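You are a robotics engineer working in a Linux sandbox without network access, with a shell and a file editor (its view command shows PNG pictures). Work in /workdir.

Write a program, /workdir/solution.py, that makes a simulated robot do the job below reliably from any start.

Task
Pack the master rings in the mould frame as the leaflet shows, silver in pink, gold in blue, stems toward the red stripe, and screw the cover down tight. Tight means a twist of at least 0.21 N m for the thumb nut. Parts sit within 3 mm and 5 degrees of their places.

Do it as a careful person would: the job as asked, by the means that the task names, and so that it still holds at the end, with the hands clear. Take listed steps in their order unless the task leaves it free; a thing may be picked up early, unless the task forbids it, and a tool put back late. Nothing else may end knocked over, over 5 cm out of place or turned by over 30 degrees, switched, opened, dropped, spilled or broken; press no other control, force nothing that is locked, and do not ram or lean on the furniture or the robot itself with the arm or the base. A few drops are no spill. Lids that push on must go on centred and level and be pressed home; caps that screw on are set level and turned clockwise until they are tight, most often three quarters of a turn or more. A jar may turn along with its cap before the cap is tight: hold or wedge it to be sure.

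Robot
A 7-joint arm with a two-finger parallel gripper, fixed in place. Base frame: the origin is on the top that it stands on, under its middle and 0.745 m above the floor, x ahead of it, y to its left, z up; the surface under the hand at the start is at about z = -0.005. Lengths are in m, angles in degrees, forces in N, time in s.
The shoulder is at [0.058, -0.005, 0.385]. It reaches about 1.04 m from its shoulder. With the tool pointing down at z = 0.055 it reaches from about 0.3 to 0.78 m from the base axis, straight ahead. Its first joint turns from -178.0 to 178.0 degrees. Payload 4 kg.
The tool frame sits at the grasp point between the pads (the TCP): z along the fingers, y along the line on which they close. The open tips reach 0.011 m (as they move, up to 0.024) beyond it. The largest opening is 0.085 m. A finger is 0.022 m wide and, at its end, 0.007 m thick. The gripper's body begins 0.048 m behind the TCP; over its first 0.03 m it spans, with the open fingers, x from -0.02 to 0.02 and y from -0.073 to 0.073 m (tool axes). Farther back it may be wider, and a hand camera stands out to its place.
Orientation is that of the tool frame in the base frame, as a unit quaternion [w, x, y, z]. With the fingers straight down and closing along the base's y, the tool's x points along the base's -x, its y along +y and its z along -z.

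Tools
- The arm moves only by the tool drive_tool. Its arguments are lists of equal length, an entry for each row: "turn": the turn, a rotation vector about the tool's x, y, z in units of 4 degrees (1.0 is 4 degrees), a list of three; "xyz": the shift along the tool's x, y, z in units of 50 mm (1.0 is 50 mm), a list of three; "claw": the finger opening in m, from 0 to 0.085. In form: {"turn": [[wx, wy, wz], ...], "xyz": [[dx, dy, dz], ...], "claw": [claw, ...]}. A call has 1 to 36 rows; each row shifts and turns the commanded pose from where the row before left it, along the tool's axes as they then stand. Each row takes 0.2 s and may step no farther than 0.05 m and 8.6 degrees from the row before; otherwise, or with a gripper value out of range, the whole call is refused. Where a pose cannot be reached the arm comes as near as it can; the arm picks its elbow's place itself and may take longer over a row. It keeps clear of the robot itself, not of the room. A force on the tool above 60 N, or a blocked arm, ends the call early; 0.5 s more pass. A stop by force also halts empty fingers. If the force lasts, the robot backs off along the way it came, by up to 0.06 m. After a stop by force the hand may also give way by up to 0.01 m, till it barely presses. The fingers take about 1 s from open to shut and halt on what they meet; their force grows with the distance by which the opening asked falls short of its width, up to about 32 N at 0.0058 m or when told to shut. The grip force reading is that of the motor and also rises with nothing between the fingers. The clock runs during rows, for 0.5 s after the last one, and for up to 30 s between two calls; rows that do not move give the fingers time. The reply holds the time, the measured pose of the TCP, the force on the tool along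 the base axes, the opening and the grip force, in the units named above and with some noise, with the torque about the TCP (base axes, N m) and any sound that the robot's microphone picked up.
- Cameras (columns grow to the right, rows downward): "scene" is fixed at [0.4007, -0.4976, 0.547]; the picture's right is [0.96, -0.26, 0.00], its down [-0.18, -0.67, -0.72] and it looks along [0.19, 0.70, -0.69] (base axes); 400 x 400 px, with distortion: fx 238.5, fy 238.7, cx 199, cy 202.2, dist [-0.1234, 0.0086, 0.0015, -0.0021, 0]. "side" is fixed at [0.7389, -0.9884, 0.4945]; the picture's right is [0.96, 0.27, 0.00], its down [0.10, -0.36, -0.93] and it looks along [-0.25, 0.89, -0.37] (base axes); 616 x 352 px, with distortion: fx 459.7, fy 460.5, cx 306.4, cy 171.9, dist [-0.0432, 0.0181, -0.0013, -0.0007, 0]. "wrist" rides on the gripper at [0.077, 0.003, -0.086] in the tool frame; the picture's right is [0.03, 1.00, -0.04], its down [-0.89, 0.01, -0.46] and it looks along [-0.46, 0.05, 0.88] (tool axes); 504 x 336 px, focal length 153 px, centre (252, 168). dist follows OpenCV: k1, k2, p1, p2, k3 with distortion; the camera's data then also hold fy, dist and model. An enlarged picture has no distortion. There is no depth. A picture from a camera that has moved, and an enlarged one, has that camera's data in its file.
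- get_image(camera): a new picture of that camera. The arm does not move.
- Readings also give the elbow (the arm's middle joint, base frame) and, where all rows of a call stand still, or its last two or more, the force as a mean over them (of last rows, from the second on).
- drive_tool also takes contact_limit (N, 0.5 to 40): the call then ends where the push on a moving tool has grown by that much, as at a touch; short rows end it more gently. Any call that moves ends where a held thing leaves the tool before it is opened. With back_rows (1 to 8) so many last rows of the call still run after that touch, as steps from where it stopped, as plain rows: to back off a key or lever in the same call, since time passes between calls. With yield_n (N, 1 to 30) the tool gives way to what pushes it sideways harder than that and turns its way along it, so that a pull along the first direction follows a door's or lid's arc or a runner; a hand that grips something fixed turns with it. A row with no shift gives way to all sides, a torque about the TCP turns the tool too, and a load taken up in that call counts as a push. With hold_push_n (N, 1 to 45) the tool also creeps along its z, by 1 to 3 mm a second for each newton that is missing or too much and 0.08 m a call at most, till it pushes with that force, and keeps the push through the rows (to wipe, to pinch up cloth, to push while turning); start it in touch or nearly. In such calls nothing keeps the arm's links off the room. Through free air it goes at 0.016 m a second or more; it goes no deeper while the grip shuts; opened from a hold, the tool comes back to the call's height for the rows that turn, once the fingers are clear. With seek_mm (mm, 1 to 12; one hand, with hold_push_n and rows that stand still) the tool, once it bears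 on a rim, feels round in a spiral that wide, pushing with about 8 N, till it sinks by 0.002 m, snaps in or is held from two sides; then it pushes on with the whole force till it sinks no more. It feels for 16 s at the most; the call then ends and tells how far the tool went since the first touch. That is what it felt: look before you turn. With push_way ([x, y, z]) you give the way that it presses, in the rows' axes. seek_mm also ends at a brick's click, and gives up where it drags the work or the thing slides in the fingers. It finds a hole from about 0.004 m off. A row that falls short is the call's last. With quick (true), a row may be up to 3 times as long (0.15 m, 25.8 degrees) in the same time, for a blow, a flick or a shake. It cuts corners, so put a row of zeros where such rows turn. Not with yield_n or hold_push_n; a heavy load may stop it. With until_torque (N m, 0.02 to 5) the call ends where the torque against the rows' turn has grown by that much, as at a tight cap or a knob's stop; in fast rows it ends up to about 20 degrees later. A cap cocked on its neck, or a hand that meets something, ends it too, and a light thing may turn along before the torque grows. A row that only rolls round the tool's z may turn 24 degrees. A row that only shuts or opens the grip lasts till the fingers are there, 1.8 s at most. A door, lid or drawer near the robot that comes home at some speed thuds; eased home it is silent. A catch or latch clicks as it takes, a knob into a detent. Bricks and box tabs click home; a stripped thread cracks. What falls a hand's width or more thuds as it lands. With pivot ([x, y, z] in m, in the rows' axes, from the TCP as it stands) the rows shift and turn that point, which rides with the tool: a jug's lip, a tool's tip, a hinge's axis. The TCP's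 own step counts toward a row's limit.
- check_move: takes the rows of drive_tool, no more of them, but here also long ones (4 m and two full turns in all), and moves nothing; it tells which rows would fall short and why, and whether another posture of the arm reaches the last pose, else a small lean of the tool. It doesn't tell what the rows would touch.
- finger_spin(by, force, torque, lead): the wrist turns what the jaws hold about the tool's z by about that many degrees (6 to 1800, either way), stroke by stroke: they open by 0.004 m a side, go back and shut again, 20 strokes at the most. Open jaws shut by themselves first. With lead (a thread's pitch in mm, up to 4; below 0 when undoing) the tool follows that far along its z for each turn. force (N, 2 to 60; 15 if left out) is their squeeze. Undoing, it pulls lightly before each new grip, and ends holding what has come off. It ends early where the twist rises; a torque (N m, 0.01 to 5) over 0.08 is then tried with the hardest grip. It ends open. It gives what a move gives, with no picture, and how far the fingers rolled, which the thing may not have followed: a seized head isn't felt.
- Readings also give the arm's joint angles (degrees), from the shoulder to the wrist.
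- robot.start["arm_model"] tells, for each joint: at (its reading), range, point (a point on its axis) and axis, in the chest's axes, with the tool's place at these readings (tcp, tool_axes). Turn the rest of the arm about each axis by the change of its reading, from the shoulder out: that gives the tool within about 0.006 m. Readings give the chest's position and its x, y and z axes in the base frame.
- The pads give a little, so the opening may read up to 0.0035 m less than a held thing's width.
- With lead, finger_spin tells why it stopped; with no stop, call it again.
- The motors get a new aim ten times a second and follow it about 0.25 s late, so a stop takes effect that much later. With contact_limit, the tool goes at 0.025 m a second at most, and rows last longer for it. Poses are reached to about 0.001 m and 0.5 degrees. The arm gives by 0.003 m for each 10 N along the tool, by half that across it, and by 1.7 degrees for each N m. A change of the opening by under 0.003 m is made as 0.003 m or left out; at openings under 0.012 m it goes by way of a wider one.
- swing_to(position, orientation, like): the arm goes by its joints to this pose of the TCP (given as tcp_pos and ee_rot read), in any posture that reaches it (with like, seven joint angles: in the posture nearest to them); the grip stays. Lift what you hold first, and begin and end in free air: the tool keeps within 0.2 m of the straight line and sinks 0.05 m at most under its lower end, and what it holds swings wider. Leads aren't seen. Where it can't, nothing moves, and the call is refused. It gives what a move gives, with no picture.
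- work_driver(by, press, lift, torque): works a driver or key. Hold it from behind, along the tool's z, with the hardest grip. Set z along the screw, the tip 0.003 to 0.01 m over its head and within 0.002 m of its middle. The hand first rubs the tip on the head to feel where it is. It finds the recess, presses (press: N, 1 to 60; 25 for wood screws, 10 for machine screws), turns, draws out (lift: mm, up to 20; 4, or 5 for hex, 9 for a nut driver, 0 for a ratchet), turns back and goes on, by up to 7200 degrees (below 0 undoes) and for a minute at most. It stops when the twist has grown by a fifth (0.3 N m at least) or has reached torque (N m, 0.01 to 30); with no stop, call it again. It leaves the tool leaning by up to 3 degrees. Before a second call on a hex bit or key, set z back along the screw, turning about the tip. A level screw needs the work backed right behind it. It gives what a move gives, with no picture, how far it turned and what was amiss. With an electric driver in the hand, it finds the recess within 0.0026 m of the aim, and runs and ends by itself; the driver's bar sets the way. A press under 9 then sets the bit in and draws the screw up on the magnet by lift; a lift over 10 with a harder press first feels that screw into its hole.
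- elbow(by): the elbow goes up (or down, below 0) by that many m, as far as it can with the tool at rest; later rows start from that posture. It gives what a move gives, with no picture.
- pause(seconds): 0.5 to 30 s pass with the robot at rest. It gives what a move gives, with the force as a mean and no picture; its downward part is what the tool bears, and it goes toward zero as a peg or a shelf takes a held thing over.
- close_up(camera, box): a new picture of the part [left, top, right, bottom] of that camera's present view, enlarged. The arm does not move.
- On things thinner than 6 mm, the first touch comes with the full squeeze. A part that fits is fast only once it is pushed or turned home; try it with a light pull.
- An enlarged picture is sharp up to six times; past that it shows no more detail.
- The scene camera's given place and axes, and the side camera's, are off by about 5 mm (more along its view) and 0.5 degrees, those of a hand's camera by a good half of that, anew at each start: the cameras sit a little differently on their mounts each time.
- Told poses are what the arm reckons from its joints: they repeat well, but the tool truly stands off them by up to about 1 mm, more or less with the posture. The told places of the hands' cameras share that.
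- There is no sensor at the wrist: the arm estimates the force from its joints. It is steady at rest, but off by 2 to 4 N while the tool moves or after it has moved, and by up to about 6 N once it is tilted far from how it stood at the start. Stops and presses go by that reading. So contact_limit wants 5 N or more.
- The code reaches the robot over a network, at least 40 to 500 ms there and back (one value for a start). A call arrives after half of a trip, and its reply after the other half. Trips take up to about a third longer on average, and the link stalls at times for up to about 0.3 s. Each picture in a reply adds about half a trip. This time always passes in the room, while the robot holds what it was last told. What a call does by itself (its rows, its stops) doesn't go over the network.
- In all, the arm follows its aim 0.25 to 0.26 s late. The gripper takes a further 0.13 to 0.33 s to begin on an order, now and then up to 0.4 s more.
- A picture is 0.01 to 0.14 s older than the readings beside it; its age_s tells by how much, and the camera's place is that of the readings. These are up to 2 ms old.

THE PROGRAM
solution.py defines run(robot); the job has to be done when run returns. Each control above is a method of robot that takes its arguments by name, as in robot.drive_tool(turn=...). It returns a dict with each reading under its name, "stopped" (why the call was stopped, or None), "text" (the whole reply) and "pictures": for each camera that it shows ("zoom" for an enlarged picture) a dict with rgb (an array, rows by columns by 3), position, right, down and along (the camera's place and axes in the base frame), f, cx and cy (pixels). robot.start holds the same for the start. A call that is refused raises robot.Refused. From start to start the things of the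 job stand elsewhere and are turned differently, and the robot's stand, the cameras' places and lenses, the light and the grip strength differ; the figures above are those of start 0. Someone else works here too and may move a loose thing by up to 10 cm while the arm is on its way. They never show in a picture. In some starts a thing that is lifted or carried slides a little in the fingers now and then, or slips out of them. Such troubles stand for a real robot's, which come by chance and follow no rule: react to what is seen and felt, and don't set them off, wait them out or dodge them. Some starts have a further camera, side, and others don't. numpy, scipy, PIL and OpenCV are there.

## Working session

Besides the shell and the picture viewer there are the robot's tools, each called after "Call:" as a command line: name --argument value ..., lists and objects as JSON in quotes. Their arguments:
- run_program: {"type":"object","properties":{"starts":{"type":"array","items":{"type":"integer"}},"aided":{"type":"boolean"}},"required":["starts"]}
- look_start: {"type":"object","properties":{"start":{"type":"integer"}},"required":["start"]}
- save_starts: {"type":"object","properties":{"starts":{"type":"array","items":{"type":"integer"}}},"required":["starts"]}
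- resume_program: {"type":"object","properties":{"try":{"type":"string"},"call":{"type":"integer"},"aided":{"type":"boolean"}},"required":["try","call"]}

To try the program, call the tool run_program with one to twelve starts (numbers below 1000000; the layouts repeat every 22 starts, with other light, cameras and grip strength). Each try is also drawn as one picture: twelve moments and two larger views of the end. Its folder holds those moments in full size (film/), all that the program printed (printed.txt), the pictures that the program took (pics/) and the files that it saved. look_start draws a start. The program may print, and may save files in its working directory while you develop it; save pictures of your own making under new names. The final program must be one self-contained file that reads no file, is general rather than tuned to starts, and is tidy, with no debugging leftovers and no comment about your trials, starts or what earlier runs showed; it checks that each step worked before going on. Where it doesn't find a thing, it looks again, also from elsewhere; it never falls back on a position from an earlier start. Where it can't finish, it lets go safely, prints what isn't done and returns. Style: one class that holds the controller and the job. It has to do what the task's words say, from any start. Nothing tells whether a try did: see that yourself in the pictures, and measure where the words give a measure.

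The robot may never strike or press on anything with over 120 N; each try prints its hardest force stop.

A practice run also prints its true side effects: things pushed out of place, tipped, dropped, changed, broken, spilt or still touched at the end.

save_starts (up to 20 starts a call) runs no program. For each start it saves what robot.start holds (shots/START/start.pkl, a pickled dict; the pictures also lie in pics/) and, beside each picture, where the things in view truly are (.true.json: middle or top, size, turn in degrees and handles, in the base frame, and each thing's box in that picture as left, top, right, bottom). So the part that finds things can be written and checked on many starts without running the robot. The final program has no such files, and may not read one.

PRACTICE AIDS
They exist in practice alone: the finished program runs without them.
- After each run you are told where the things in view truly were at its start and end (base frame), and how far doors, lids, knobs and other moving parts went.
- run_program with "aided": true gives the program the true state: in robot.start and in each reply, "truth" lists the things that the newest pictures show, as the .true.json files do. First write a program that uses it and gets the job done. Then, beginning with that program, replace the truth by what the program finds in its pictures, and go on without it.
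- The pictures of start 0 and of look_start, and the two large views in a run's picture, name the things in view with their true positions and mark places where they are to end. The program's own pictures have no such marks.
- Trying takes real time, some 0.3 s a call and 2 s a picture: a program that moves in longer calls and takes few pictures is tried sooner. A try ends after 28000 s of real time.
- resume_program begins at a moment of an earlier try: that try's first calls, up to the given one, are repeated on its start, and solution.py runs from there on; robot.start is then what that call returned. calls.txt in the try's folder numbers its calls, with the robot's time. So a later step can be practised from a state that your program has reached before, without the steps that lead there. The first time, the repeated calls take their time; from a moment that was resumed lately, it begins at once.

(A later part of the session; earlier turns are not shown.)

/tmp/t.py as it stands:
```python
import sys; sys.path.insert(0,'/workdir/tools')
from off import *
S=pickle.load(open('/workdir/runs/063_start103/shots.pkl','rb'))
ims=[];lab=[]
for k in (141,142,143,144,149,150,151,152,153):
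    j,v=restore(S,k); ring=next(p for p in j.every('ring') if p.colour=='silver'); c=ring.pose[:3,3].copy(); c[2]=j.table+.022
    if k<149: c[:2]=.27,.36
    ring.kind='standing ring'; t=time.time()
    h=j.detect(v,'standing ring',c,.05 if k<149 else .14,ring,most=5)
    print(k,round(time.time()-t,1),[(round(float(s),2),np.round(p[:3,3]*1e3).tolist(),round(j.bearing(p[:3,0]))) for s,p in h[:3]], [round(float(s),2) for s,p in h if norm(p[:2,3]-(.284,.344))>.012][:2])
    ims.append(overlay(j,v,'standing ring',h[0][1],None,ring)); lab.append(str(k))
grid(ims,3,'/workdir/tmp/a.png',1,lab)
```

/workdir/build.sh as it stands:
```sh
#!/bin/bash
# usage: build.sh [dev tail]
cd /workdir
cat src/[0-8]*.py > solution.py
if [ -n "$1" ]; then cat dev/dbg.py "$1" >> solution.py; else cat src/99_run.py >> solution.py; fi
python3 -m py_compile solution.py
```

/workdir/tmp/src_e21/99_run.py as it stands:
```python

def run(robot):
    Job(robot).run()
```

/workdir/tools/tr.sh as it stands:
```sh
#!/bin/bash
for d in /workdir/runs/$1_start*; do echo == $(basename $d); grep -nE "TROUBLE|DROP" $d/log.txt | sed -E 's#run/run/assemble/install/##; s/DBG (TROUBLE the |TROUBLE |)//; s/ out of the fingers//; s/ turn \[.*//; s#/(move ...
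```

```bash
cd /workdir && export OMP_NUM_THREADS=1 && timeout 550 python tmp/t.py; ./build.sh dev/t_full.py; cat dev/t_full.py; df -h /workdir | tail -1
```

```text
069_start107 lying pin True True [0.523 0.439 0.003]
   (0, 0) False w39.1 [ 0.047  0.073 -0.996] risk 0.0 strain 0.0 4s
      -> (array([0.548, 0.433, 0.013]), array([0.082, 0.936, 0.342]))
   (0, 0) False w39.1 [ 0.047  0.073 -0.996] risk 0.0 strain 0.0 5s
      -> (array([0.548, 0.433, 0.013]), array([0.082, 0.936, 0.342]))
   (0, 0) False w39.1 [ 0.047  0.073 -0.996] risk 0.0 strain 0.0 5s
      -> (array([0.548, 0.433, 0.013]), array([0.082, 0.936, 0.342]))
069_start105 bed True True [0.398 0.126 0.03 ]
   (90, 0) False w45.7 [ 0.174 -0.213 -0.961] risk 0.0 strain 0.0 2s
      -> (array([0.276, 0.291, 0.006]), array([0., 0., 1.]))
   (90, -8) False w45.7 [ 0.067 -0.136 -0.988] risk 0.0 strain 1.2 3s
      -> (array([0.276, 0.291, 0.006]), array([0., 0., 1.]))
   (90, 8) False w45.7 [ 0.208  0.113 -0.972] risk 0.0 strain 2.5 3s
      -> (array([0.276, 0.291, 0.006]), array([0., 0., 1.]))
069_start94 nut True True [0.113 0.151 0.114]
   (90, 0) True w27.2 [-0.299 -0.299 -0.906] risk 0.0 strain 0.0 1s
   (105, 0) True w27.2 [-0.171 -0.296 -0.94 ] risk 0.4 strain 0.5 1s
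   (75, 0) True w27.2 [-0.366 -0.211 -0.906] risk 0.3 strain 0.0 1s
066_start105 tumbled nut True True [0.615 0.362 0.01 ]
   (90, -6) False w28.9 [ 0.082  0.245 -0.966] risk 0.0 strain 0.0 0s
      -> (array([0.276, 0.291, 0.014]), array([ 0.766, -0.   ,  0.643]))
   (90, 5) False w28.9 [ 0.244  0.726 -0.643] risk 10.1 strain 0.0 0s
      -> (array([0.276, 0.291, 0.008]), array([0., 0., 1.]))
   (90, -6) False w28.9 [ 0.082  0.245 -0.966] risk 0.0 strain 0.0 0s
      -> (array([0.276, 0.291, 0.014]), array([ 0.766, -0.   ,  0.643]))
066_start107 standing ring True True [0.434 0.415 0.021]
   stem False w2.6 [ 0.05   0.076 -0.996] risk 0.4 strain 0.0 0s
      -> (array([0.277, 0.198, 0.002]), array([0., 0., 1.]))
   stem False w2.6 [ 0.05   0.076 -0.996] risk 0.4 strain 0.0 1s
      -> (array([0.277, 0.198, 0.002]), array([0., 0., 1.]))
   stem False w2.6 [ 0.05   0.076 -0.996] risk 0.4 strain 0.0 1s
      -> (array([0.277, 0.198, 0.002]), array([0., 0., 1.]))
def run(robot):
    spy = Spy(robot); j = spy.job = Job(spy)
    guarded(spy, j, Job.run)
/dev/vda        252G   16G   66G  20% /
```

Call:
run_program --starts '[111,112,113,114,115,116]' --aided true

```text
start 111: the program ran to its end; ended at 1850 s after 1035 calls; force stops 0; side effects: none; picture: runs/070_start111/film.png
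truly, at the start (base frame, m): mould clamp base middle [0.338, -0.101, 0.02], turned -139.0 degrees; double mould frame middle [0.372, -0.375, 0.001], turned 63.0 degrees; cover plate middle [0.227, 0.071, 0.005], turned 135.0 degrees; guide pin middle [0.463, -0.169, 0.016], turned 96.0 degrees; rubber bed middle [0.28, 0.302, -0.002], turned 48.0 degrees; master ring middle [0.444, 0.034, 0.014], turned -70.0 degrees; rubber pad middle [0.333, 0.227, 0.007], turned -74.0 degrees; guide pin middle [0.487, -0.201, 0.016], turned -113.0 degrees; rubber bed middle [0.423, 0.124, -0.002], turned 141.0 degrees; master ring middle [0.463, -0.022, 0.014], turned -71.0 degrees; rubber pad middle [0.693, -0.317, 0.007], turned -76.0 degrees; thumb nut middle [0.588, -0.031, -0.001], turned 69.0 degrees; thumb nut middle [0.668, -0.114, -0.001], turned -35.0 degrees; leaflet middle [0.602, 0.178, 0.12], turned -46.0 degrees; ring rest middle [0.467, 0.012, 0.003], turned -71.0 degrees; mould carton middle [0.823, -0.027, 0.028], turned -52.0 degrees
truly, at the end (base frame, m): mould clamp base middle [0.338, -0.101, 0.02], turned -139.0 degrees; double mould frame middle [0.339, -0.101, 0.015], turned 41.0 degrees; cover plate middle [0.338, -0.1, 0.038], turned 40.0 degrees; guide pin middle [0.363, -0.129, 0.018], turned 70.0 degrees; rubber bed middle [0.364, -0.079, 0.012], turned -140.0 degrees; master ring middle [0.362, -0.078, 0.014], turned -139.0 degrees; rubber pad middle [0.364, -0.079, 0.021], turned -139.0 degrees; guide pin middle [0.314, -0.072, 0.018], turned 100.0 degrees; rubber bed middle [0.315, -0.122, 0.012], turned -140.0 degrees; master ring middle [0.313, -0.12, 0.014], turned -140.0 degrees; rubber pad middle [0.314, -0.122, 0.021], turned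 40.0 degrees; thumb nut middle [0.279, -0.151, 0.037], turned -159.0 degrees; thumb nut middle [0.397, -0.05, 0.037], turned 73.0 degrees; ring rest middle [0.468, 0.012, 0.003], turned -71.0 degrees; pin block middle [0.502, -0.221, 0.0], turned -53.0 degrees; wooden block middle [0.333, 0.228, -0.002], turned -74.0 degrees
The mould is packed, and both nuts are tight.
real 1849 cpu 174 MB 519

start 112: the program ran to its end; ended at 2332 s after 1428 calls; force stops 0; side effects: none; picture: runs/070_start112/film.png
truly, at the start (base frame, m): mould clamp base middle [0.433, -0.257, 0.023], turned 93.0 degrees; double mould frame middle [0.26, -0.105, 0.005], turned -36.0 degrees; cover plate middle [0.642, -0.426, 0.009], turned -60.0 degrees; guide pin middle [0.646, -0.184, 0.019], turned 63.0 degrees; rubber bed middle [0.447, 0.25, 0.001], turned -14.0 degrees; master ring middle [0.572, -0.06, 0.018], turned -61.0 degrees; rubber pad middle [0.381, 0.134, 0.012], turned -40.0 degrees; guide pin middle [0.672, -0.212, 0.019], turned 136.0 degrees; rubber bed middle [0.531, -0.144, 0.001], turned 19.0 degrees; master ring middle [0.543, -0.006, 0.018], turned -79.0 degrees; rubber pad middle [0.87, -0.272, 0.012], turned -55.0 degrees; thumb nut middle [0.543, -0.333, 0.003], turned -109.0 degrees; thumb nut middle [0.884, -0.215, 0.003], turned -78.0 degrees; pin block middle [0.689, -0.23, 0.003], turned -47.0 degrees; ring rest middle [0.57, -0.027, 0.007], turned -61.0 degrees; leaflet middle [0.697, 0.068, 0.134], turned -39.0 degrees
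truly, at the end (base frame, m): mould clamp base middle [0.433, -0.256, 0.023], turned 93.0 degrees; double mould frame middle [0.433, -0.256, 0.018], turned -87.0 degrees; cover plate middle [0.433, -0.256, 0.041], turned -87.0 degrees; guide pin middle [0.47, -0.254, 0.021], turned 35.0 degrees; rubber bed middle [0.435, -0.287, 0.015], turned 93.0 degrees; master ring middle [0.438, -0.287, 0.017], turned 94.0 degrees; rubber pad middle [0.435, -0.287, 0.024], turned -87.0 degrees; guide pin middle [0.396, -0.258, 0.021], turned 93.0 degrees; rubber bed middle [0.432, -0.224, 0.015], turned 93.0 degrees; master ring middle [0.434, -0.224, 0.017], turned 92.0 degrees; rubber pad middle [0.431, -0.224, 0.024], turned 94.0 degrees; thumb nut middle [0.429, -0.181, 0.04], turned -44.0 degrees; thumb nut middle [0.437, -0.332, 0.04], turned -38.0 degrees; pin block middle [0.689, -0.23, 0.003], turned -47.0 degrees
Not done: a nut is down but does not show the full twist.
real 2564 cpu 188 MB 519

start 113: the program ran to its end; ended at 2128 s after 1159 calls; force stops 0; side effects: none; picture: runs/070_start113/film.png
truly, at the start (base frame, m): mould clamp base middle [0.351, 0.073, 0.025], turned -127.0 degrees; double mould frame middle [0.483, 0.301, 0.007], turned -130.0 degrees; cover plate middle [0.122, -0.146, 0.011], turned 28.0 degrees; guide pin middle [0.385, -0.161, 0.021], turned 63.0 degrees; rubber bed middle [0.718, 0.256, 0.003], turned 107.0 degrees; master ring middle [0.482, -0.023, 0.019], turned -151.0 degrees; rubber pad middle [0.745, 0.14, 0.013], turned -105.0 degrees; guide pin middle [0.357, -0.187, 0.021], turned -40.0 degrees; rubber bed middle [0.285, 0.244, 0.003], turned 159.0 degrees; master ring middle [0.534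, 0.003, 0.019], turned -154.0 degrees; rubber pad middle [0.217, -0.255, 0.013], turned -135.0 degrees; thumb nut middle [0.431, -0.117, 0.005], turned 47.0 degrees; thumb nut middle [0.242, -0.324, 0.005], turned -16.0 degrees; mould carton middle [0.409, -0.392, 0.033], turned -118.0 degrees; pin block middle [0.339, -0.203, 0.005], turned -138.0 degrees; leaflet middle [0.614, -0.148, 0.125], turned -139.0 degrees
truly, at the end (base frame, m): mould clamp base middle [0.352, 0.072, 0.025], turned -127.0 degrees; double mould frame middle [0.351, 0.073, 0.02], turned 53.0 degrees; cover plate middle [0.351, 0.072, 0.042], turned 53.0 degrees; guide pin middle [0.322, 0.095, 0.023], turned -7.0 degrees; rubber bed middle [0.37, 0.098, 0.017], turned -127.0 degrees; master ring middle [0.369, 0.1, 0.019], turned -127.0 degrees; rubber pad middle [0.37, 0.098, 0.026], turned -127.0 degrees; guide pin middle [0.381, 0.051, 0.023], turned -37.0 degrees; rubber bed middle [0.332, 0.049, 0.017], turned -127.0 degrees; master ring middle [0.331, 0.05, 0.019], turned -128.0 degrees; rubber pad middle [0.332, 0.048, 0.026], turned -127.0 degrees; thumb nut middle [0.306, 0.012, 0.041], turned -96.0 degrees; thumb nut middle [0.397, 0.132, 0.041], turned 141.0 degrees; ring rest middle [0.516, -0.025, 0.009], turned -157.0 degrees; pin block middle [0.339, -0.203, 0.005], turned -138.0 degrees; leaflet middle [0.614, -0.148, 0.125], turned -139.0 degrees
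The mould is packed, and both nuts are tight.
real 2028 cpu 188 MB 519

start 114: the program ran to its end; ended at 2763 s after 1658 calls; force stops 0; side effects: none; picture: runs/070_start114/film.png
truly, at the start (base frame, m): mould clamp base middle [0.55, -0.106, 0.024], turned -49.0 degrees; double mould frame middle [0.294, -0.008, 0.006], turned 6.0 degrees; cover plate middle [0.729, -0.334, 0.01], turned 67.0 degrees; guide pin middle [0.751, -0.142, 0.02], turned -136.0 degrees; rubber bed middle [0.314, 0.258, 0.003], turned 112.0 degrees; master ring middle [0.571, 0.03, 0.019], turned -45.0 degrees; rubber pad middle [0.354, 0.165, 0.012], turned -75.0 degrees; guide pin middle [0.784, -0.16, 0.02], turned -65.0 degrees; rubber bed middle [0.401, -0.163, 0.003], turned -170.0 degrees; master ring middle [0.533, 0.063, 0.019], turned -23.0 degrees; rubber pad middle [0.945, -0.243, 0.012], turned -66.0 degrees; thumb nut middle [0.749, -0.096, 0.004], turned -47.0 degrees; thumb nut middle [0.567, -0.296, 0.004], turned -93.0 degrees; wooden block middle [0.354, 0.165, 0.003], turned -75.0 degrees; ring rest middle [0.559, 0.056, 0.009], turned -38.0 degrees; leaflet middle [0.735, 0.137, 0.14], turned -42.0 degrees
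truly, at the end (base frame, m): mould clamp base middle [0.55, -0.106, 0.024], turned -49.0 degrees; double mould frame middle [0.55, -0.106, 0.019], turned -48.0 degrees; cover plate middle [0.55, -0.107, 0.041], turned 131.0 degrees; guide pin middle [0.576, -0.083, 0.022], turned -109.0 degrees; rubber bed middle [0.53, -0.083, 0.016], turned -48.0 degrees; master ring middle [0.527, -0.085, 0.018], turned -49.0 degrees; rubber pad middle [0.53, -0.083, 0.025], turned -48.0 degrees; guide pin middle [0.523, -0.13, 0.022], turned -79.0 degrees; rubber bed middle [0.57, -0.129, 0.016], turned -48.0 degrees; master ring middle [0.569, -0.13, 0.018], turned 132.0 degrees; rubber pad middle [0.57, -0.129, 0.025], turned -48.0 degrees; thumb nut middle [0.502, -0.052, 0.04], turned -103.0 degrees; thumb nut middle [0.598, -0.161, 0.04], turned -87.0 degrees; ring rest middle [0.56, 0.056, 0.009], turned -38.0 degrees; pin block middle [0.804, -0.172, 0.005], turned -29.0 degrees; leaflet middle [0.735, 0.137, 0.14], turned -42.0 degrees
Not done: a nut is down but does not show the full twist; a nut is down but does not show the full twist.
real 3386 cpu 183 MB 520

start 115: the program ran to its end; ended at 1766 s after 1030 calls; force stops 0; side effects: none; picture: runs/070_start115/film.png
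truly, at the start (base frame, m): mould clamp base middle [0.334, -0.14, 0.024], turned -156.0 degrees; double mould frame middle [0.503, -0.396, 0.007], turned 78.0 degrees; cover plate middle [0.222, 0.093, 0.01], turned 111.0 degrees; guide pin middle [0.542, -0.203, 0.02], turned -129.0 degrees; rubber bed middle [0.148, 0.298, 0.003], turned -154.0 degrees; master ring middle [0.408, 0.024, 0.02], turned -27.0 degrees; rubber pad middle [0.365, 0.217, 0.012], turned -81.0 degrees; guide pin middle [0.561, -0.235, 0.02], turned 63.0 degrees; rubber bed middle [0.307, 0.301, 0.003], turned 133.0 degrees; master ring middle [0.457, -0.001, 0.02], turned -37.0 degrees; rubber pad middle [0.721, -0.375, 0.012], turned -67.0 degrees; thumb nut middle [0.63, -0.439, 0.005], turned -180.0 degrees; thumb nut middle [0.739, -0.228, 0.005], turned -82.0 degrees; leaflet middle [0.651, 0.091, 0.134], turned -54.0 degrees; ring rest middle [0.44, 0.024, 0.009], turned -27.0 degrees; pin block middle [0.573, -0.255, 0.005], turned -60.0 degrees
truly, at the end (base frame, m): mould clamp base middle [0.334, -0.139, 0.024], turned -156.0 degrees; double mould frame middle [0.335, -0.14, 0.02], turned 24.0 degrees; cover plate middle [0.334, -0.14, 0.041], turned 24.0 degrees; guide pin middle [0.32, -0.107, 0.022], turned -148.0 degrees; rubber bed middle [0.363, -0.127, 0.016], turned -156.0 degrees; master ring middle [0.362, -0.126, 0.019], turned -156.0 degrees; rubber pad middle [0.363, -0.127, 0.025], turned -156.0 degrees; guide pin middle [0.349, -0.172, 0.022], turned 25.0 degrees; rubber bed middle [0.306, -0.152, 0.016], turned -156.0 degrees; master ring middle [0.306, -0.15, 0.019], turned -156.0 degrees; rubber pad middle [0.307, -0.152, 0.025], turned 24.0 degrees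; thumb nut middle [0.401, -0.11, 0.04], turned 48.0 degrees; thumb nut middle [0.267, -0.169, 0.04], turned -65.0 degrees; pin block middle [0.573, -0.255, 0.005], turned -60.0 degrees; ring rest middle [0.44, 0.024, 0.009], turned -27.0 degrees; leaflet middle [0.651, 0.091, 0.134], turned -54.0 degrees
The mould is packed, and both nuts are tight.
real 1821 cpu 173 MB 519

start 116: the program ran to its end; ended at 2066 s after 1150 calls; force stops 0; side effects: none; picture: runs/070_start116/film.png
truly, at the start (base frame, m): mould clamp base middle [0.39, -0.104, 0.024], turned -152.0 degrees; double mould frame middle [0.293, 0.023, 0.006], turned -140.0 degrees; cover plate middle [0.536, -0.342, 0.01], turned -118.0 degrees; guide pin middle [0.504, 0.047, 0.02], turned 137.0 degrees; rubber bed middle [0.47, 0.434, 0.003], turned -102.0 degrees; master ring middle [0.59, -0.184, 0.019], turned 153.0 degrees; rubber pad middle [0.297, 0.218, 0.013], turned -50.0 degrees; guide pin middle [0.477, 0.073, 0.02], turned 47.0 degrees; rubber bed middle [0.3, 0.402, 0.003], turned -163.0 degrees; master ring middle [0.647, -0.213, 0.019], turned 153.0 degrees; rubber pad middle [0.777, -0.126, 0.013], turned -21.0 degrees; thumb nut middle [0.837, -0.217, 0.004], turned -86.0 degrees; thumb nut middle [0.774, -0.071, 0.004], turned 70.0 degrees; ring rest middle [0.612, -0.211, 0.009], turned 153.0 degrees; wooden block middle [0.777, -0.126, 0.004], turned -21.0 degrees; pin block middle [0.461, 0.089, 0.005], turned 136.0 degrees
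truly, at the end (base frame, m): mould clamp base middle [0.39, -0.104, 0.024], turned -152.0 degrees; double mould frame middle [0.391, -0.104, 0.019], turned 28.0 degrees; cover plate middle [0.391, -0.105, 0.041], turned -152.0 degrees; guide pin middle [0.374, -0.073, 0.022], turned 29.0 degrees; rubber bed middle [0.418, -0.089, 0.016], turned -152.0 degrees; master ring middle [0.416, -0.088, 0.018], turned 29.0 degrees; rubber pad middle [0.418, -0.09, 0.025], turned -152.0 degrees; guide pin middle [0.407, -0.136, 0.022], turned 28.0 degrees; rubber bed middle [0.364, -0.119, 0.016], turned -151.0 degrees; master ring middle [0.363, -0.116, 0.018], turned -152.0 degrees; rubber pad middle [0.364, -0.118, 0.025], turned 29.0 degrees; thumb nut middle [0.455, -0.07, 0.04], turned 179.0 degrees; thumb nut middle [0.326, -0.138, 0.04], turned 71.0 degrees; ring rest middle [0.613, -0.211, 0.009], turned 153.0 degrees; pin block middle [0.461, 0.089, 0.005], turned 136.0 degrees; wooden block middle [0.776, -0.126, 0.004], turned -21.0 degrees
The mould is packed, and both nuts are tight.
real 1997 cpu 199 MB 519
```

```bash
cd /workdir && export OMP_NUM_THREADS=1 && cat tools/tw.py; tools/tr.sh 070; python tools/tw.py 070 | cut -c1-600
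```

```text
import sys,re,glob
for d in sorted(sum((glob.glob(f'/workdir/runs/{r}*') for r in sys.argv[1:]),[])):
    print('==',d[14:]); n=0
    for l in open(d+'/log.txt'):
        m=re.search(r'stroke \d+ \{.until.* gap ([\d.]+) [\d.]+ (?:stopped in row (\d+))?',l)
        if m: row=m[2]
        m=re.match(r'DBG stroke (\d+) (\w+) twist (\S+) left (\S+)',l)
        if m:
            t=round(float(m[3])*100)
            if m[1]=='2': print(t,end=' ')
            elif m[2]=='False' and float(m[4])>.1: print(f'({t})',end='')
            else: print(f'\n [{row or m[1]+"!"} {t} left {m[4]}]',end=' ')
        m=re.match(r'DBG stroke YAW .*?(?:base\[[^]]*\](\S+))? +nut\[[^]]*\](\S+)',l)
        if m: print(f'<{m[1]} {m[2]}>',end=' ')
        if 'DBG confirm nut' in l: print('OK')
        if 'TROUBLE' in l and 'nut' in l: print(l[12:60].strip())
== 070_start111

566:bed slipped pick/lift
== 070_start112

== 070_start113

535:bed slipped place/close_in/face/try_travel/swing
792:ring has moved pick/close_in
1064:cover is not where it was pick/close_in
== 070_start114

765:ring does not sit in its place confirm
== 070_start115

== 070_start116

587:bed slipped place/close_in/face/try_travel
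724:ring slipped place/close_in/face/try_travel/swing
== 070_start111
(-1)(-6)(-20)(11)(-6)(22)(21)
 [33! 5 left 0.07] 9 32 40 22 38 40 OK
(-3)(-5)(-13)(-5)(17)(-5)(-37)
 [33! -8 left -0.00] -6 48 38 44 30 25 OK
== 070_start112
(-8)(4)(-4)(-12)(2)(-3)(-4)(21)
 [33! 12 left 0.00] 16 4 18 23 12 0 
 [5 4 left 0.00] 16 6 19 24 10 14 
 [33! 13 left 0.00] 17 7 18 20 17 4 
 [33! 1 left 0.00] 19 5 9 23 8 6 
 [5 0 left 0.00] 16 13 -4 19 16 7 
 [33! -2 left 0.00] 14 16 4 23 11 -7 
 [28 -6 left 0.00] 20 6 -3 31 16 3 
 [33! -2 left 0.00] 20 2 -2 36 17 3 
 [33! -1 left 0.00] 19 15 -1 25 20 7 
 [33! 5 left 0.00] 21 12 1 26 22 10 
 [3 -9 left 0.00] 19 15 6 29 16 7 OK
(-11)(0)(1)(4)(1)(0)(-8)(9)
 [33! 12 left 0.00] 25 17 9 5 27 19 OK
== 070_start113
(-7)(14)(-12)(8)(3)(7)(-1)(4)(0)(3)(3)
 [12 -10 left 0.04] 55 26 16 54 48 34 OK
(3)(15)(12)(2)(-2)(-2)
 [31 -7 left 0.07] 41 63 40 25 38 61 OK
== 070_start114
(12)(7)(0)(2)(0)(-3)(6)(3)(2)
 [33! 19 left 0.00] 7 18 24 9 4 20 
 [3 -1 left 0.00] 13 10 18 17 -3 23 
 [32 -1 left 0.00] 9 4 19 18 7 22 
 [33! 23 left 0.00] 9 -8 20 14 -1 9 
 [33! 25 left 0.00] 13 0 23 16 7 10 
 [5 -8 left 0.00] 10 0 28 15 2 6 
 [27 -3 left 0.00] 11 -1 22 17 9 -3 
 [12 -2 left 0.00] 13 2 32 14 11 -2 
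 [5 -6 left 0.00] 8 3 26 14 8 -2 
 [33! 22 left 0.00] 12 4 21 18 16 -4 OK
(-2)(2)(-1)(2)(2)(0)(5)(0)(-4)
 [33! 9 left 0.00] 10 24 16 5 20 20 
 [33! 11 left 0.00] 1 24 12 6 13 19 
 [33! 11 left 0.00] 3 20 15 11 15 21 
 [33! 11 left 0.00] 0 25 14 9 -4 16 
 [32 7 left 0.00] 4 25 15 9 -9 22 
 [32 -2 left 0.00] 5 22 20 15 1 30 
 [33! 16 left 0.00] 6 16 21 12 3 31 
 [33! 20 left 0.00] 6 10 19 16 4 26 
 [33! 18 left 0.00] 7 13 21 4 3 27 
 [33! 21 left 0.00] 8 8 24 15 0 29 OK
== 070_start115
(11)(6)(-11)(10)(3)(2)(19)(-8)(16)
 [31 -15 left 0.98] 27 15 14 0 42 20 OK
(-27)(8)(-6)(-7)(4)(-1)(-8)(-3)(2)
 [33! 2 left 0.08] 39 26 17 2 26 20 OK
== 070_start116
(16)(16)(1)(5)(-2)(8)(7)(2)(-4)
 [31 -18 left 0.36] 37 22 37 23 29 22 OK
(9)(16)(10)(14)(3)(1)(-13)(-8)(-1)
 [31 -19 left 0.28] 45 23 12 18 39 23 OK
```

```bash
cd /workdir && cat src/30_motion.py; grep -n "DBG stroke" runs/070_start114/log.txt | sed -n '9,11p'
```

```text
    # -------------------------------------------------------------- motion

    def note(self, reply):
        """Takes in the readings of a reply, and returns why the call stopped, if it did."""
        self.tool = self.shift(*reply["tcp_pos"])
        self.tool[:3, :3] = Rotation.from_quat(np.roll(reply["ee_rot"], -1)).as_matrix()
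        self.joints = np.array(reply["joint angles"])
        self.gap = reply["finger_gap"]
        self.reply = reply
        if self.held and (self.gap < max(self.width / 2, self.width - 9 * MM) or not self.squeezing()):
            part, self.held, self.claw = self.held, None, max(NARROW, self.width + 5 * MM)
            part.pose, part.fallen = self.tool @ self.grip, True
            raise self.Trouble(f"the {part.kind} slipped out of the fingers")
        return reply["stopped"]

    def squeezing(self):
        return self.reply["finger_force"] > 1

    def chain(self, joints):
        """The tool's pose, and the joints' points and axes, at these joint angles."""
        pose, points, axes = np.eye(4), [], []
        for point, axis, angle in zip(self.arm.points, self.arm.axes, joints - self.arm.at):
            points.append(self.apply(pose, point))
            axes.append(pose[:3, :3] @ axis)
            hinge = self.turn(axis, angle)
            hinge[:3, 3] = point - hinge[:3, :3] @ point
            pose = pose @ hinge
        return pose @ self.arm.tool, np.array(points), np.array(axes)

    @staticmethod
    def wrist(tool):
        """The way from the shoulder to the wrist."""
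        return tool[:3, 3] - WRIST * tool[:3, 2] - SHOULDER

    def posture(self, tool):
        """Joint angles that reach a pose with the elbow up and off the mast, or None."""
        wrist = self.wrist(tool)
        span = norm(wrist)
        if not NEAREST < span < FARTHEST:
            return None
        bend = np.arccos((span ** 2 - UPPER_ARM ** 2 - FOREARM ** 2) / (2 * UPPER_ARM * FOREARM))
        lean = np.arccos(wrist[2] / span) - np.arcsin(FOREARM * np.sin(bend) / span)
        heading, lean, bend = self.bearing(wrist), np.degrees(lean), np.degrees(bend)
        hand = self.turn(Y, -lean - bend) @ self.turn(Z, -heading) @ tool
        flex, side = np.degrees(np.arccos(np.clip(hand[2, 2], -1, 1))), self.bearing(hand[:, 2])
        if abs(side) > 90:
            flex, side = -flex, self.wrap(side + 180)
        side *= min(1, abs(flex) / 30) ** 2
        roll = self.bearing((-hand[0, 0] - hand[1, 1], hand[0, 1] - hand[1, 0]))
        return self.reach(tool, np.array([heading, lean, 0, bend, -side, flex, self.wrap(side - roll)]))

    def reach(self, tool, joints, fenced=True):
        """The joint angles for a pose that lie near to the given ones, or None."""
        ease = np.array([1, 1, 0.4, 1, 1, 1, 1])
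        for iteration in range(30):
            pose, points, axes = self.chain(joints)
            way, limit = min(ELBOW_FENCE, key=lambda fence: fence[1] - points[3] @ fence[0])
            error = np.r_[tool[:3, 3] - pose[:3, 3],
                          WRIST * cv2.Rodrigues(tool[:3, :3] @ pose[:3, :3].T)[0].ravel(),
                          fenced * max(0, limit - iteration * MM - points[3] @ way)]
            if norm(error[:6]) < 0.3 * MM and error[6] < 5 * MM:
                return joints
            elbow = np.cross(axes, points[3] - points) @ way * (np.arange(7) < 3) * (error[6] > 0)
            slopes = np.column_stack([np.cross(axes, pose[:3, 3] - points), WRIST * axes, elbow]).T * ease
            step = ease * np.degrees(
                slopes.T @ np.linalg.solve(slopes @ slopes.T + 1e-5 * np.eye(7), error))
            joints = np.clip(joints + step / max(1, np.abs(step).max() / 20), *self.arm.limits)
        return None

    def blend(self, start, end, share):
        rotation = self.rotation_vector(inv(start) @ end)
        return self.shift(*(end - start)[:3, 3] * share) @ start @ self.turn(rotation, share)

    def between(self, start, end, step=0.03, degrees=6.0):
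        """The poses after start on the straight way to end."""
        distance, angle = self.difference(start, end)
        count = int(max(distance / step, angle / degrees)) + 1
        return [self.blend(start, end, (index + 1) / count) for index in range(count)]

    def follow(self, poses, **options):
        """Drives through the poses, a row each. Returns why it stopped early, if it did."""
        limits = np.multiply((0.045, 8.4), 3 if options.get("quick") else 1)
        poses = [pose for step in zip([self.tool] + poses, poses) for pose in self.between(*step, *limits)]
        for first in range(0, len(poses), 36):
            batch = poses[first:first + 36]
            steps = [inv(a) @ b for a, b in zip([self.tool] + batch, batch)]
            stopped = self.note(self.robot.drive_tool(
                turn=[(self.rotation_vector(step) / 4).tolist() for step in steps],
                xyz=[(step[:3, 3] / 0.05).tolist() for step in steps],
                claw=[self.claw] * len(steps), **options))
            if stopped:
                return stopped
        return None

    def move(self, pose, step=0.03, **options):
        return self.follow(self.between(self.tool, pose, step), **options)

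    def lift(self, height):
        self.move(self.above(self.tool, height), 8 * MM)

    def feel(self, pose, step=1.5 * MM, force=7):
        """Moves slowly, and tells whether something was touched on the way."""
        return bool(self.move(pose, step, contact_limit=force))

    def settle(self, pose, tolerance=0.2 * MM):
        """Reaches a pose exactly, unless something is in the way.

        The joints stick in small moves, so each correction repeats the same run-up.
        """
        tips, aim = self.shift(0, 0, self.tip(self.gap)), pose
        aside = self.shift(*self.turn(Z, self.bearing(self.wrist(pose)) + 45)[:3, 0] * 4 * MM)
        for attempt in range(10):
            over = self.above(aim, 5 * MM)
            detour = aside @ over @ self.turn(Z, 1.5)
            self.follow(self.between(self.tool, detour) + [detour, over, aim])
            miss = inv(self.tool @ tips) @ pose @ tips
            error = max(norm(miss[:3, 3] * (1, 1, 0.4)),
                        norm(self.rotation_vector(miss) * (0.3, 0.3, 1)) * MM)
            if error < tolerance * (1 + attempt / 10) or self.reply["ft_force"][2] > 8:
                return
            aim = self.blend(self.tool, pose, 0.6)

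    def set_claw(self, opening):
        self.claw = float(np.clip(opening, 0, OPEN))
        self.follow([self.tool] * 2)

    def swing(self, joints):
        """Goes to a posture by the joints, in short stretches."""
        start = self.joints
        count = int(np.abs((joints - start) * (1, 1, 1, 1, 0.6, 1, 0.25)).max() / 40) + 1
        for via in np.linspace(start, joints, count + 1)[1:]:
            pose = self.chain(via)[0]
            orientation = np.roll(Rotation.from_matrix(pose[:3, :3]).as_quat(), 1)
            try:
                stopped = self.note(self.robot.swing_to(
                    position=pose[:3, 3].tolist(), orientation=orientation.tolist(),
                    like=via.tolist()))
            except self.robot.Refused:
                stopped = self.move(pose)
            if stopped:
                return stopped
        return self.rest()

    def rest(self):
        """Lets the arm come to a standstill."""
        return self.note(self.robot.pause(seconds=0.5))

1265:DBG stroke 33 False twist 0.02 left 0.81 cpu 0.0
1270:DBG stroke 33 False twist 0.19 left 0.00 cpu 0.0
1275:DBG stroke 2 False twist 0.07 left 0.00 cpu 0.0
```

```bash
cd /workdir && n=$(grep -n "DBG stroke" runs/070_start114/log.txt | sed -n '8p' | cut -d: -f1); sed -n "$n,$((n+42))p" runs/070_start114/log.txt | cut -c1-230; cat dev/dbg.py | head -80
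```

```text
DBG stroke 33 False twist 0.03 left 1.69 cpu 0.0
#998 t1611.2 assemble/install/tighten/stroke 18 {'quick': True} [ 598.7 -160.5   63.2] q [-45  76 -62  80  70  66  88] F [-0.3, 0.1, 1.2] M [0.01, -0.06, -0.05] gap 34.9 0.0 
#999 t1612.6 assemble/install/tighten/stroke/set_claw 2  [ 598.6 -160.7   63.3] q [-45  76 -62  80  70  67  88] F [-0.6, -0.4, 1.4] M [0.03, 0.06, -0.03] gap 28.0 21.3 
#1000 t1619.6 assemble/install/tighten/stroke 32 {'until_torque': 0.357} [ 598.2 -161.2   62.7] q [ -25   59  -15   81   19   43 -146] F [0.4, -1.8, 1.3] M [0.03, 0.03, -0.14] gap 28.0 20.8 
#1001 t1621.1 assemble/install/tighten/stroke/set_claw 2  [ 598.3 -161.3   63.6] q [ -25   59  -15   81   19   43 -146] F [-0.1, -0.2, 0.3] M [0.02, 0.02, -0.16] gap 35.1 0.0 
DBG stroke 33 False twist 0.02 left 0.81 cpu 0.0
#1002 t1626.3 assemble/install/tighten/stroke 18 {'quick': True} [ 598.3 -160.    62.8] q [-46  77 -64  80  71  68  88] F [-0.9, -0.1, 3.1] M [-0.01, -0.06, -0.15] gap 35.1 0.0 
#1003 t1627.7 assemble/install/tighten/stroke/set_claw 2  [ 598.6 -161.    63. ] q [-46  77 -64  80  71  68  88] F [0.5, 0.1, 2.0] M [-0.04, 0.03, -0.15] gap 28.4 20.9 
#1004 t1637.2 assemble/install/tighten/stroke 32 {'until_torque': 0.357} [ 599.  -160.6   62.1] q [ -26   60  -17   81   22   43 -147] F [0.4, 0.2, 1.5] M [-0.18, 0.05, 0.1] gap 28.0 20.4 
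#1005 t1638.7 assemble/install/tighten/stroke/set_claw 2  [ 598.7 -160.4   62.7] q [ -26   59  -17   81   22   42 -148] F [-0.4, 1.6, 0.3] M [-0.26, -0.02, -0.09] gap 35.1 0.0 
DBG stroke 33 False twist 0.19 left 0.00 cpu 0.0
#1006 t1643.9 assemble/install/tighten/stroke 18 {'quick': True} [ 598.5 -161.3   62. ] q [-46  78 -65  80  72  69  88] F [-0.6, -0.1, 1.8] M [0.04, 0.01, -0.12] gap 35.1 0.0 
#1007 t1645.4 assemble/install/tighten/stroke/set_claw 2  [ 598.8 -161.1   62. ] q [-46  78 -65  80  72  69  88] F [0.0, 0.5, 1.8] M [-0.04, 0.06, -0.13] gap 28.4 20.8 
#1008 t1646.2 assemble/install/tighten/stroke 1 {'until_torque': 1.0} [ 598.8 -161.1   61.9] q [-46  77 -64  80  71  68  80] F [1.5, -0.8, 0.8] M [0.02, 0.19, -0.03] gap 28.0 20.6 
#1009 t1647.7 assemble/install/tighten/stroke/set_claw 2  [ 598.8 -161.1   61.9] q [-46  77 -64  80  71  68  80] F [1.0, -0.7, 0.8] M [0.0, 0.2, -0.1] gap 35.1 0.0 
DBG stroke 2 False twist 0.07 left 0.00 cpu 0.0
#1010 t1648.7 assemble/install/tighten/stroke 2 {'quick': True} [ 597.5 -160.8   62. ] q [-46  77 -64  80  71  68  80] F [0.6, -0.5, 2.2] M [0.05, 0.16, -0.12] gap 35.1 0.2 
#1011 t1650.3 assemble/install/tighten/stroke/set_claw 2  [ 598.5 -160.4   62.1] q [-46  77 -64  80  71  68  79] F [4.1, 1.0, 1.1] M [-0.05, 0.11, -0.16] gap 28.0 21.0 
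#1012 t1651.2 assemble/install/tighten/stroke 1 {'until_torque': 1.0} [ 598.5 -160.    62. ] q [-45  76 -63  80  70  66  72] F [0.6, 4.1, 2.0] M [-0.42, -0.06, -0.01] gap 27.2 21.3 
#1013 t1652.6 assemble/install/tighten/stroke/set_claw 2  [ 598.  -160.7   61.7] q [-45  76 -63  80  70  66  72] F [-0.5, 1.6, 1.5] M [-0.29, 0.0, -0.19] gap 34.9 0.1 
DBG stroke 2 False twist 0.18 left 0.00 cpu 0.0
#1014 t1653.6 assemble/install/tighten/stroke 2 {'quick': True} [ 598.1 -160.7   61.7] q [-45  76 -63  80  70  66  72] F [-0.7, 1.6, 1.5] M [-0.29, -0.03, -0.2] gap 34.9 0.0 
#1015 t1655.1 assemble/install/tighten/stroke/set_claw 2  [ 598.8 -160.5   61.8] q [-45  76 -62  79  70  67  72] F [1.7, 0.4, 2.3] M [-0.17, -0.01, -0.21] gap 27.2 21.3 
#1016 t1655.9 assemble/install/tighten/stroke 1 {'until_torque': 1.0} [ 598.8 -160.3   61.8] q [-45  76 -63  79  70  67  64] F [1.8, 1.8, 2.8] M [-0.03, 0.06, 0.06] gap 28.0 21.0 
#1017 t1657.4 assemble/install/tighten/stroke/set_claw 2  [ 598.7 -161.7   61.7] q [-45  76 -62  79  70  67  64] F [-0.1, 2.1, 2.1] M [-0.33, 0.03, -0.18] gap 35.1 0.0 
DBG stroke 2 False twist 0.24 left 0.00 cpu 0.0
#1018 t1658.4 assemble/install/tighten/stroke 2 {'quick': True} [ 598.7 -160.6   61.7] q [-45  76 -62  80  70  66  63] F [0.1, 0.6, 2.0] M [-0.11, 0.06, -0.21] gap 35.1 0.1 
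#1019 t1659.8 assemble/install/tighten/stroke/set_claw 2  [ 598.6 -160.6   61.8] q [-45  76 -62  80  70  66  63] F [-0.9, 0.4, 1.4] M [-0.07, 0.01, -0.28] gap 28.0 21.0 
#1020 t1660.7 assemble/install/tighten/stroke 1 {'until_torque': 1.0} [ 598.7 -160.5   61.7] q [-45  75 -61  80  69  65  55] F [0.6, 0.6, 2.1] M [-0.07, 0.09, -0.04] gap 28.4 20.2 
#1021 t1662.6 assemble/install/tighten/stroke/set_claw 2  [ 598.7 -160.5   61.6] q [-45  75 -61  80  69  65  55] F [-0.1, 0.3, 2.0] M [-0.03, 0.02, -0.13] gap 35.6 0.2 
DBG stroke 2 False twist 0.09 left 0.00 cpu 0.0
#1022 t1663.7 assemble/install/tighten/stroke 2 {'quick': True} [ 597.4 -161.1   61.8] q [-45  75 -61  80  68  66  56] F [1.1, -0.1, 1.2] M [-0.01, 0.16, -0.08] gap 35.6 0.1 
#1023 t1665.3 assemble/install/tighten/stroke/set_claw 2  [ 598.8 -161.3   62.7] q [-45  75 -61  80  68  66  56] F [2.8, -0.7, 2.3] M [-0.05, -0.1, -0.02] gap 28.4 20.7 
#1024 t1666.2 assemble/install/tighten/stroke 1 {'until_torque': 1.0} [ 598.9 -160.7   62.7] q [-44  75 -60  79  67  65  49] F [2.1, 1.1, 1.7] M [-0.02, 0.01, -0.06] gap 28.0 20.6 
#1025 t1667.6 assemble/install/tighten/stroke/set_claw 2  [ 597.9 -161.5   63. ] q [-45  75 -60  80  67  65  48] F [-0.8, 1.0, 1.7] M [-0.14, -0.04, -0.1] gap 35.1 0.0 
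DBG stroke 2 False twist 0.04 left 0.00 cpu 0.0
#1026 t1668.6 assemble/install/tighten/stroke 2 {'quick': True} [ 599.  -161.    61.8] q [-44  75 -60  80  67  65  48] F [0.5, 1.6, 0.9] M [-0.2, 0.17, -0.05] gap 35.1 0.1 
#1027 t1670.5 assemble/install/tighten/stroke/set_claw 2  [ 598.9 -161.    61.8] q [-44  75 -60  80  67  65  48] F [-0.1, 1.5, 1.2] M [-0.17, 0.06, -0.04] gap 28.0 20.7 
#1028 t1671.3 assemble/install/tighten/stroke 1 {'until_torque': 1.0} [ 599.  -159.9   61.5] q [-44  74 -59  80  67  64  40] F [2.6, 1.9, 0.7] M [-0.08, 0.29, 0.11] gap 27.6 20.9 
#1029 t1672.8 assemble/install/tighten/stroke/set_claw 2  [ 598.6 -160.5   61.4] q [-44  74 -59  80  67  64  39] F [-0.5, -1.2, 0.9] M [0.21, 0.05, -0.09] gap 34.9 0.1 
DBG stroke 2 False twist 0.20 left 0.00 cpu 0.0
#1030 t1674.8 assemble/install/tighten/stroke 5 {'quick': True} [ 598.2 -161.6   61.9] q [-46  78 -66  80  73  70  87] F [-0.1, 0.0, 1.7] M [0.05, 0.05, -0.18] gap 34.9 0.0 
#1031 t1676.2 assemble/install/tighten/stroke/set_claw 2  [ 598.6 -161.5   62.1] q [-46  78 -66  80  73  70  87] F [0.1, -0.4, 2.8] M [0.07, 0.02, -0.22] gap 28.4 21.2 

import pickle, time, traceback
np.set_printoptions(suppress=True, precision=2, linewidth=200)
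LOG = open('log.txt', 'w')
def log(*a):
    print(*a, file=LOG, flush=True)
class Spy:
    def __init__(s, robot):
        s.r = robot; s.start = robot.start; s.Refused = robot.Refused; s.shots = []; s.states = {}; s.n = 0; s.job = None; s.truth = robot.start.get('truth')
    def __getattr__(s, name):
        def call(**kw):
            s.states[s.n] = s.state(); s.n += 1
            who = '/'.join(f.name for f in traceback.extract_stack()[:-1] if f.name in vars(Job) and f.name not in ('run', 'follow', 'move'))
            try: r = getattr(s.r, name)(**kw)
            except s.Refused as e:
                s.n -= 1; log(f'#{s.n} {name} REFUSED {who}', e, kw.get('like') and np.round(kw['like'])); raise
            if r.get('truth'): s.truth = r['truth']
            if 'tcp_pos' in r:
                opts = {k: v for k, v in kw.items() if k not in ('turn', 'xyz', 'claw', 'position', 'orientation', 'like')}
                log(f"#{s.n} t{r['time']} {who}", len(kw.get('xyz', ())), opts or '', np.array(r['tcp_pos']) * 1e3, 'q', np.round(r['joint angles']).astype(int), 'F', r['ft_force'], 'M', r['moment'], 'gap', round(r['finger_gap'] * 1e3, 1), r['finger_force'], (r['stopped'] or '')[:70], *[l for l in r['text'].splitlines() if 'sound' in l or 'heard' in l])
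            elif r.get('pictures'):
                pic = next(iter(r['pictures'].values()))
                log(f'#{s.n} shot {len(s.shots)} {who}')
                j = s.job
                s.shots.append(dict(tag='wide' if name == 'get_image' else 'zoom', who=who, T=j.tool.copy(), q=j.joints, gap=j.gap, pic=pic, truth=r.get('truth') or [],
                    state=s.state(), n=s.n))
            return r
        return call
    def state(s):
        return pickle.dumps({k: v for k, v in vars(s.job).items() if k not in ('robot', 'reply', 'lens', 'heights', 'field', 'spectra', 'skins', 'arm', 'outskirts')})
    def dump(s):
        pickle.dump(dict(start=s.start, heights=s.job.heights, states=s.states), open('states.pkl', 'wb'))
        if s.shots:
            s.shots[0]['start'] = s.start; s.shots[0]['heights'] = s.job.heights
            pickle.dump(s.shots, open('shots.pkl', 'wb'))
def fmt(j, p): return f"{np.round(p[:3,3]*1e3,1)} {j.bearing(p[:3,0]):.1f}"
def wrapper(name, after, before=None):
    f = getattr(Job, name)
    def g(self, *a, **k):
        t = time.process_time(); b = before(self, *a, **k) if before else None; r = f(self, *a, **k)
        try: log('DBG', name, after(self, r if before is None else (r, b), *a, **k), f'cpu {time.process_time() - t:.1f}')
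        except Exception as e: log('DBG', name, 'ERR', repr(e))
        return r
    setattr(Job, name, g)
NAME = {'base':'mould clamp base','frame':'double mould frame','cover':'cover plate','bed':'rubber bed','pad':'rubber pad','ring':'master ring','standing ring':'master ring','pin':'guide pin','lying pin':'guide pin','nut':'thumb nut','tumbled nut':'thumb nut','upturned nut':'thumb nut','upturned bed':'rubber bed','block':'pin block'}
def versus(j, kind, pose, frame=None):
    h = SIZE[kind][2]
    c = j.apply(pose, np.multiply({'base': (0, 0, (STUD_HEIGHT - h) / 2), 'cover': (0, 0, (KNOB_HEIGHT - h) / 2), 'ring': (0, (11 - STEM) / 2, -3), 'standing ring': (0, (11 - STEM) / 2, -11)}.get(kind, (0, 0, -h / 2)), j.unit))
    ts = [t for t in j.robot.truth or [] if t['name'] == NAME[kind]]
    if not ts: return ''
    t = min(ts, key=lambda t: norm(t['centre'] - c)); R = (pose if frame is None else frame)[:3, :3]
    dy = 0 if kind in ROUND else j.wrap((t['yaw'] - j.bearing(pose[:3, 0])) * (1 if kind in KEYED else 2)) / (1 if kind in KEYED else 2)
    return f"TRUE {np.round((t['centre'] - c) @ R * 1e3, 1)} yaw {dy:.1f} tilt {t['tilt']}/{np.degrees(np.arccos(min(1, pose[2,2]))):.0f}"
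wrapper('sight', lambda j, r, part, radius: f"{part.kind} {part.colour} r{radius:.3f} " + (f"{fmt(j, r[1])} {j.support(r[0], part.kind, r[1], part)}" if r else 'NONE ' + versus(j, part.kind, part.pose)))
wrapper('measure', lambda j, r, part, s: f"{part.kind} {fmt(j, part.pose)} {r} {versus(j, part.kind, part.pose)}")
wrapper('calibrate', lambda j, r, b, s: f"{r} unit {j.unit*1e3:.4f} table {j.table*1e3:.2f} corr {j.correction[:3,3]*1e3} {j.rotation_vector(j.correction)} {fmt(j, b.pose)}")
wrapper('probe', lambda j, r, *a, **k: f"{r*1e3:.2f}")
wrapper('choose_hold', lambda j, r, part, seat: f"{part.kind} yaw {j.bearing(r[0].pose[:3,0]):.0f} tilt {np.degrees(np.arcsin(r[0].pose[2,0])):.0f} direct {r[1]} side {r[0].side}")
wrapper('close_in', lambda j, r, part, hover: f"{part.kind} {fmt(j, part.pose)} {versus(j, part.kind, part.pose)}")
wrapper('check_grip', lambda j, r: f"{j.held.kind} d {np.round((j.grip - r[1])[:3,3]*1e3,1)} {np.round(j.rotation_vector(j.grip @ inv(r[1])),1)} {versus(j, j.held.kind, j.tool @ j.grip, j.tool)}", lambda j: j.grip.copy())
wrapper('place', lambda j, r, seat: f"{r[1].kind} done", lambda j, seat: j.held)
wrapper('confirm', lambda j, r, part, seat: f"{part.kind} {np.round((part.seat - seat)[:3,3]*1e3,1)} {versus(j, part.kind, j.base.pose @ seat)}")
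wrapper("stroke", lambda j, r, nut, holds, first=0, stop=None, sense=1: f"{len(holds[first:stop])} {r[0]} twist {r[1]:.2f} left {j.thread_left(nut)*1e3:.2f}")
wrapper('find_again', lambda j, r, part: f"{part.kind} {r} {fmt(j, part.pose)}")
def _trouble(self, *a):
    Exception.__init__(self, *a); log('DBG TROUBLE', *a, '/'.join(f.name for f in traceback.extract_stack()[:-1] if f.name in vars(Job)))
Job.Trouble.__init__ = _trouble
def resumed(robot, blob):
    import zlib, base64
    d = pickle.loads(zlib.decompress(base64.b64decode(blob)))
    spy = Spy(robot); spy.start = d['start']; spy.n = d['n']; j = spy.job = Job(spy)
    vars(j).update(pickle.loads(d['state'])); j.heights = d['heights']; j.map_room(0.03)
    if 'tcp_pos' in robot.start: j.note(robot.start)
    else: j.rest()
    return spy, j
def guarded(spy, j, body):
    t0 = time.time()
    try: body(j)
    except Exception as e:
        log(traceback.format_exc()); print('FAILED', repr(e))
```

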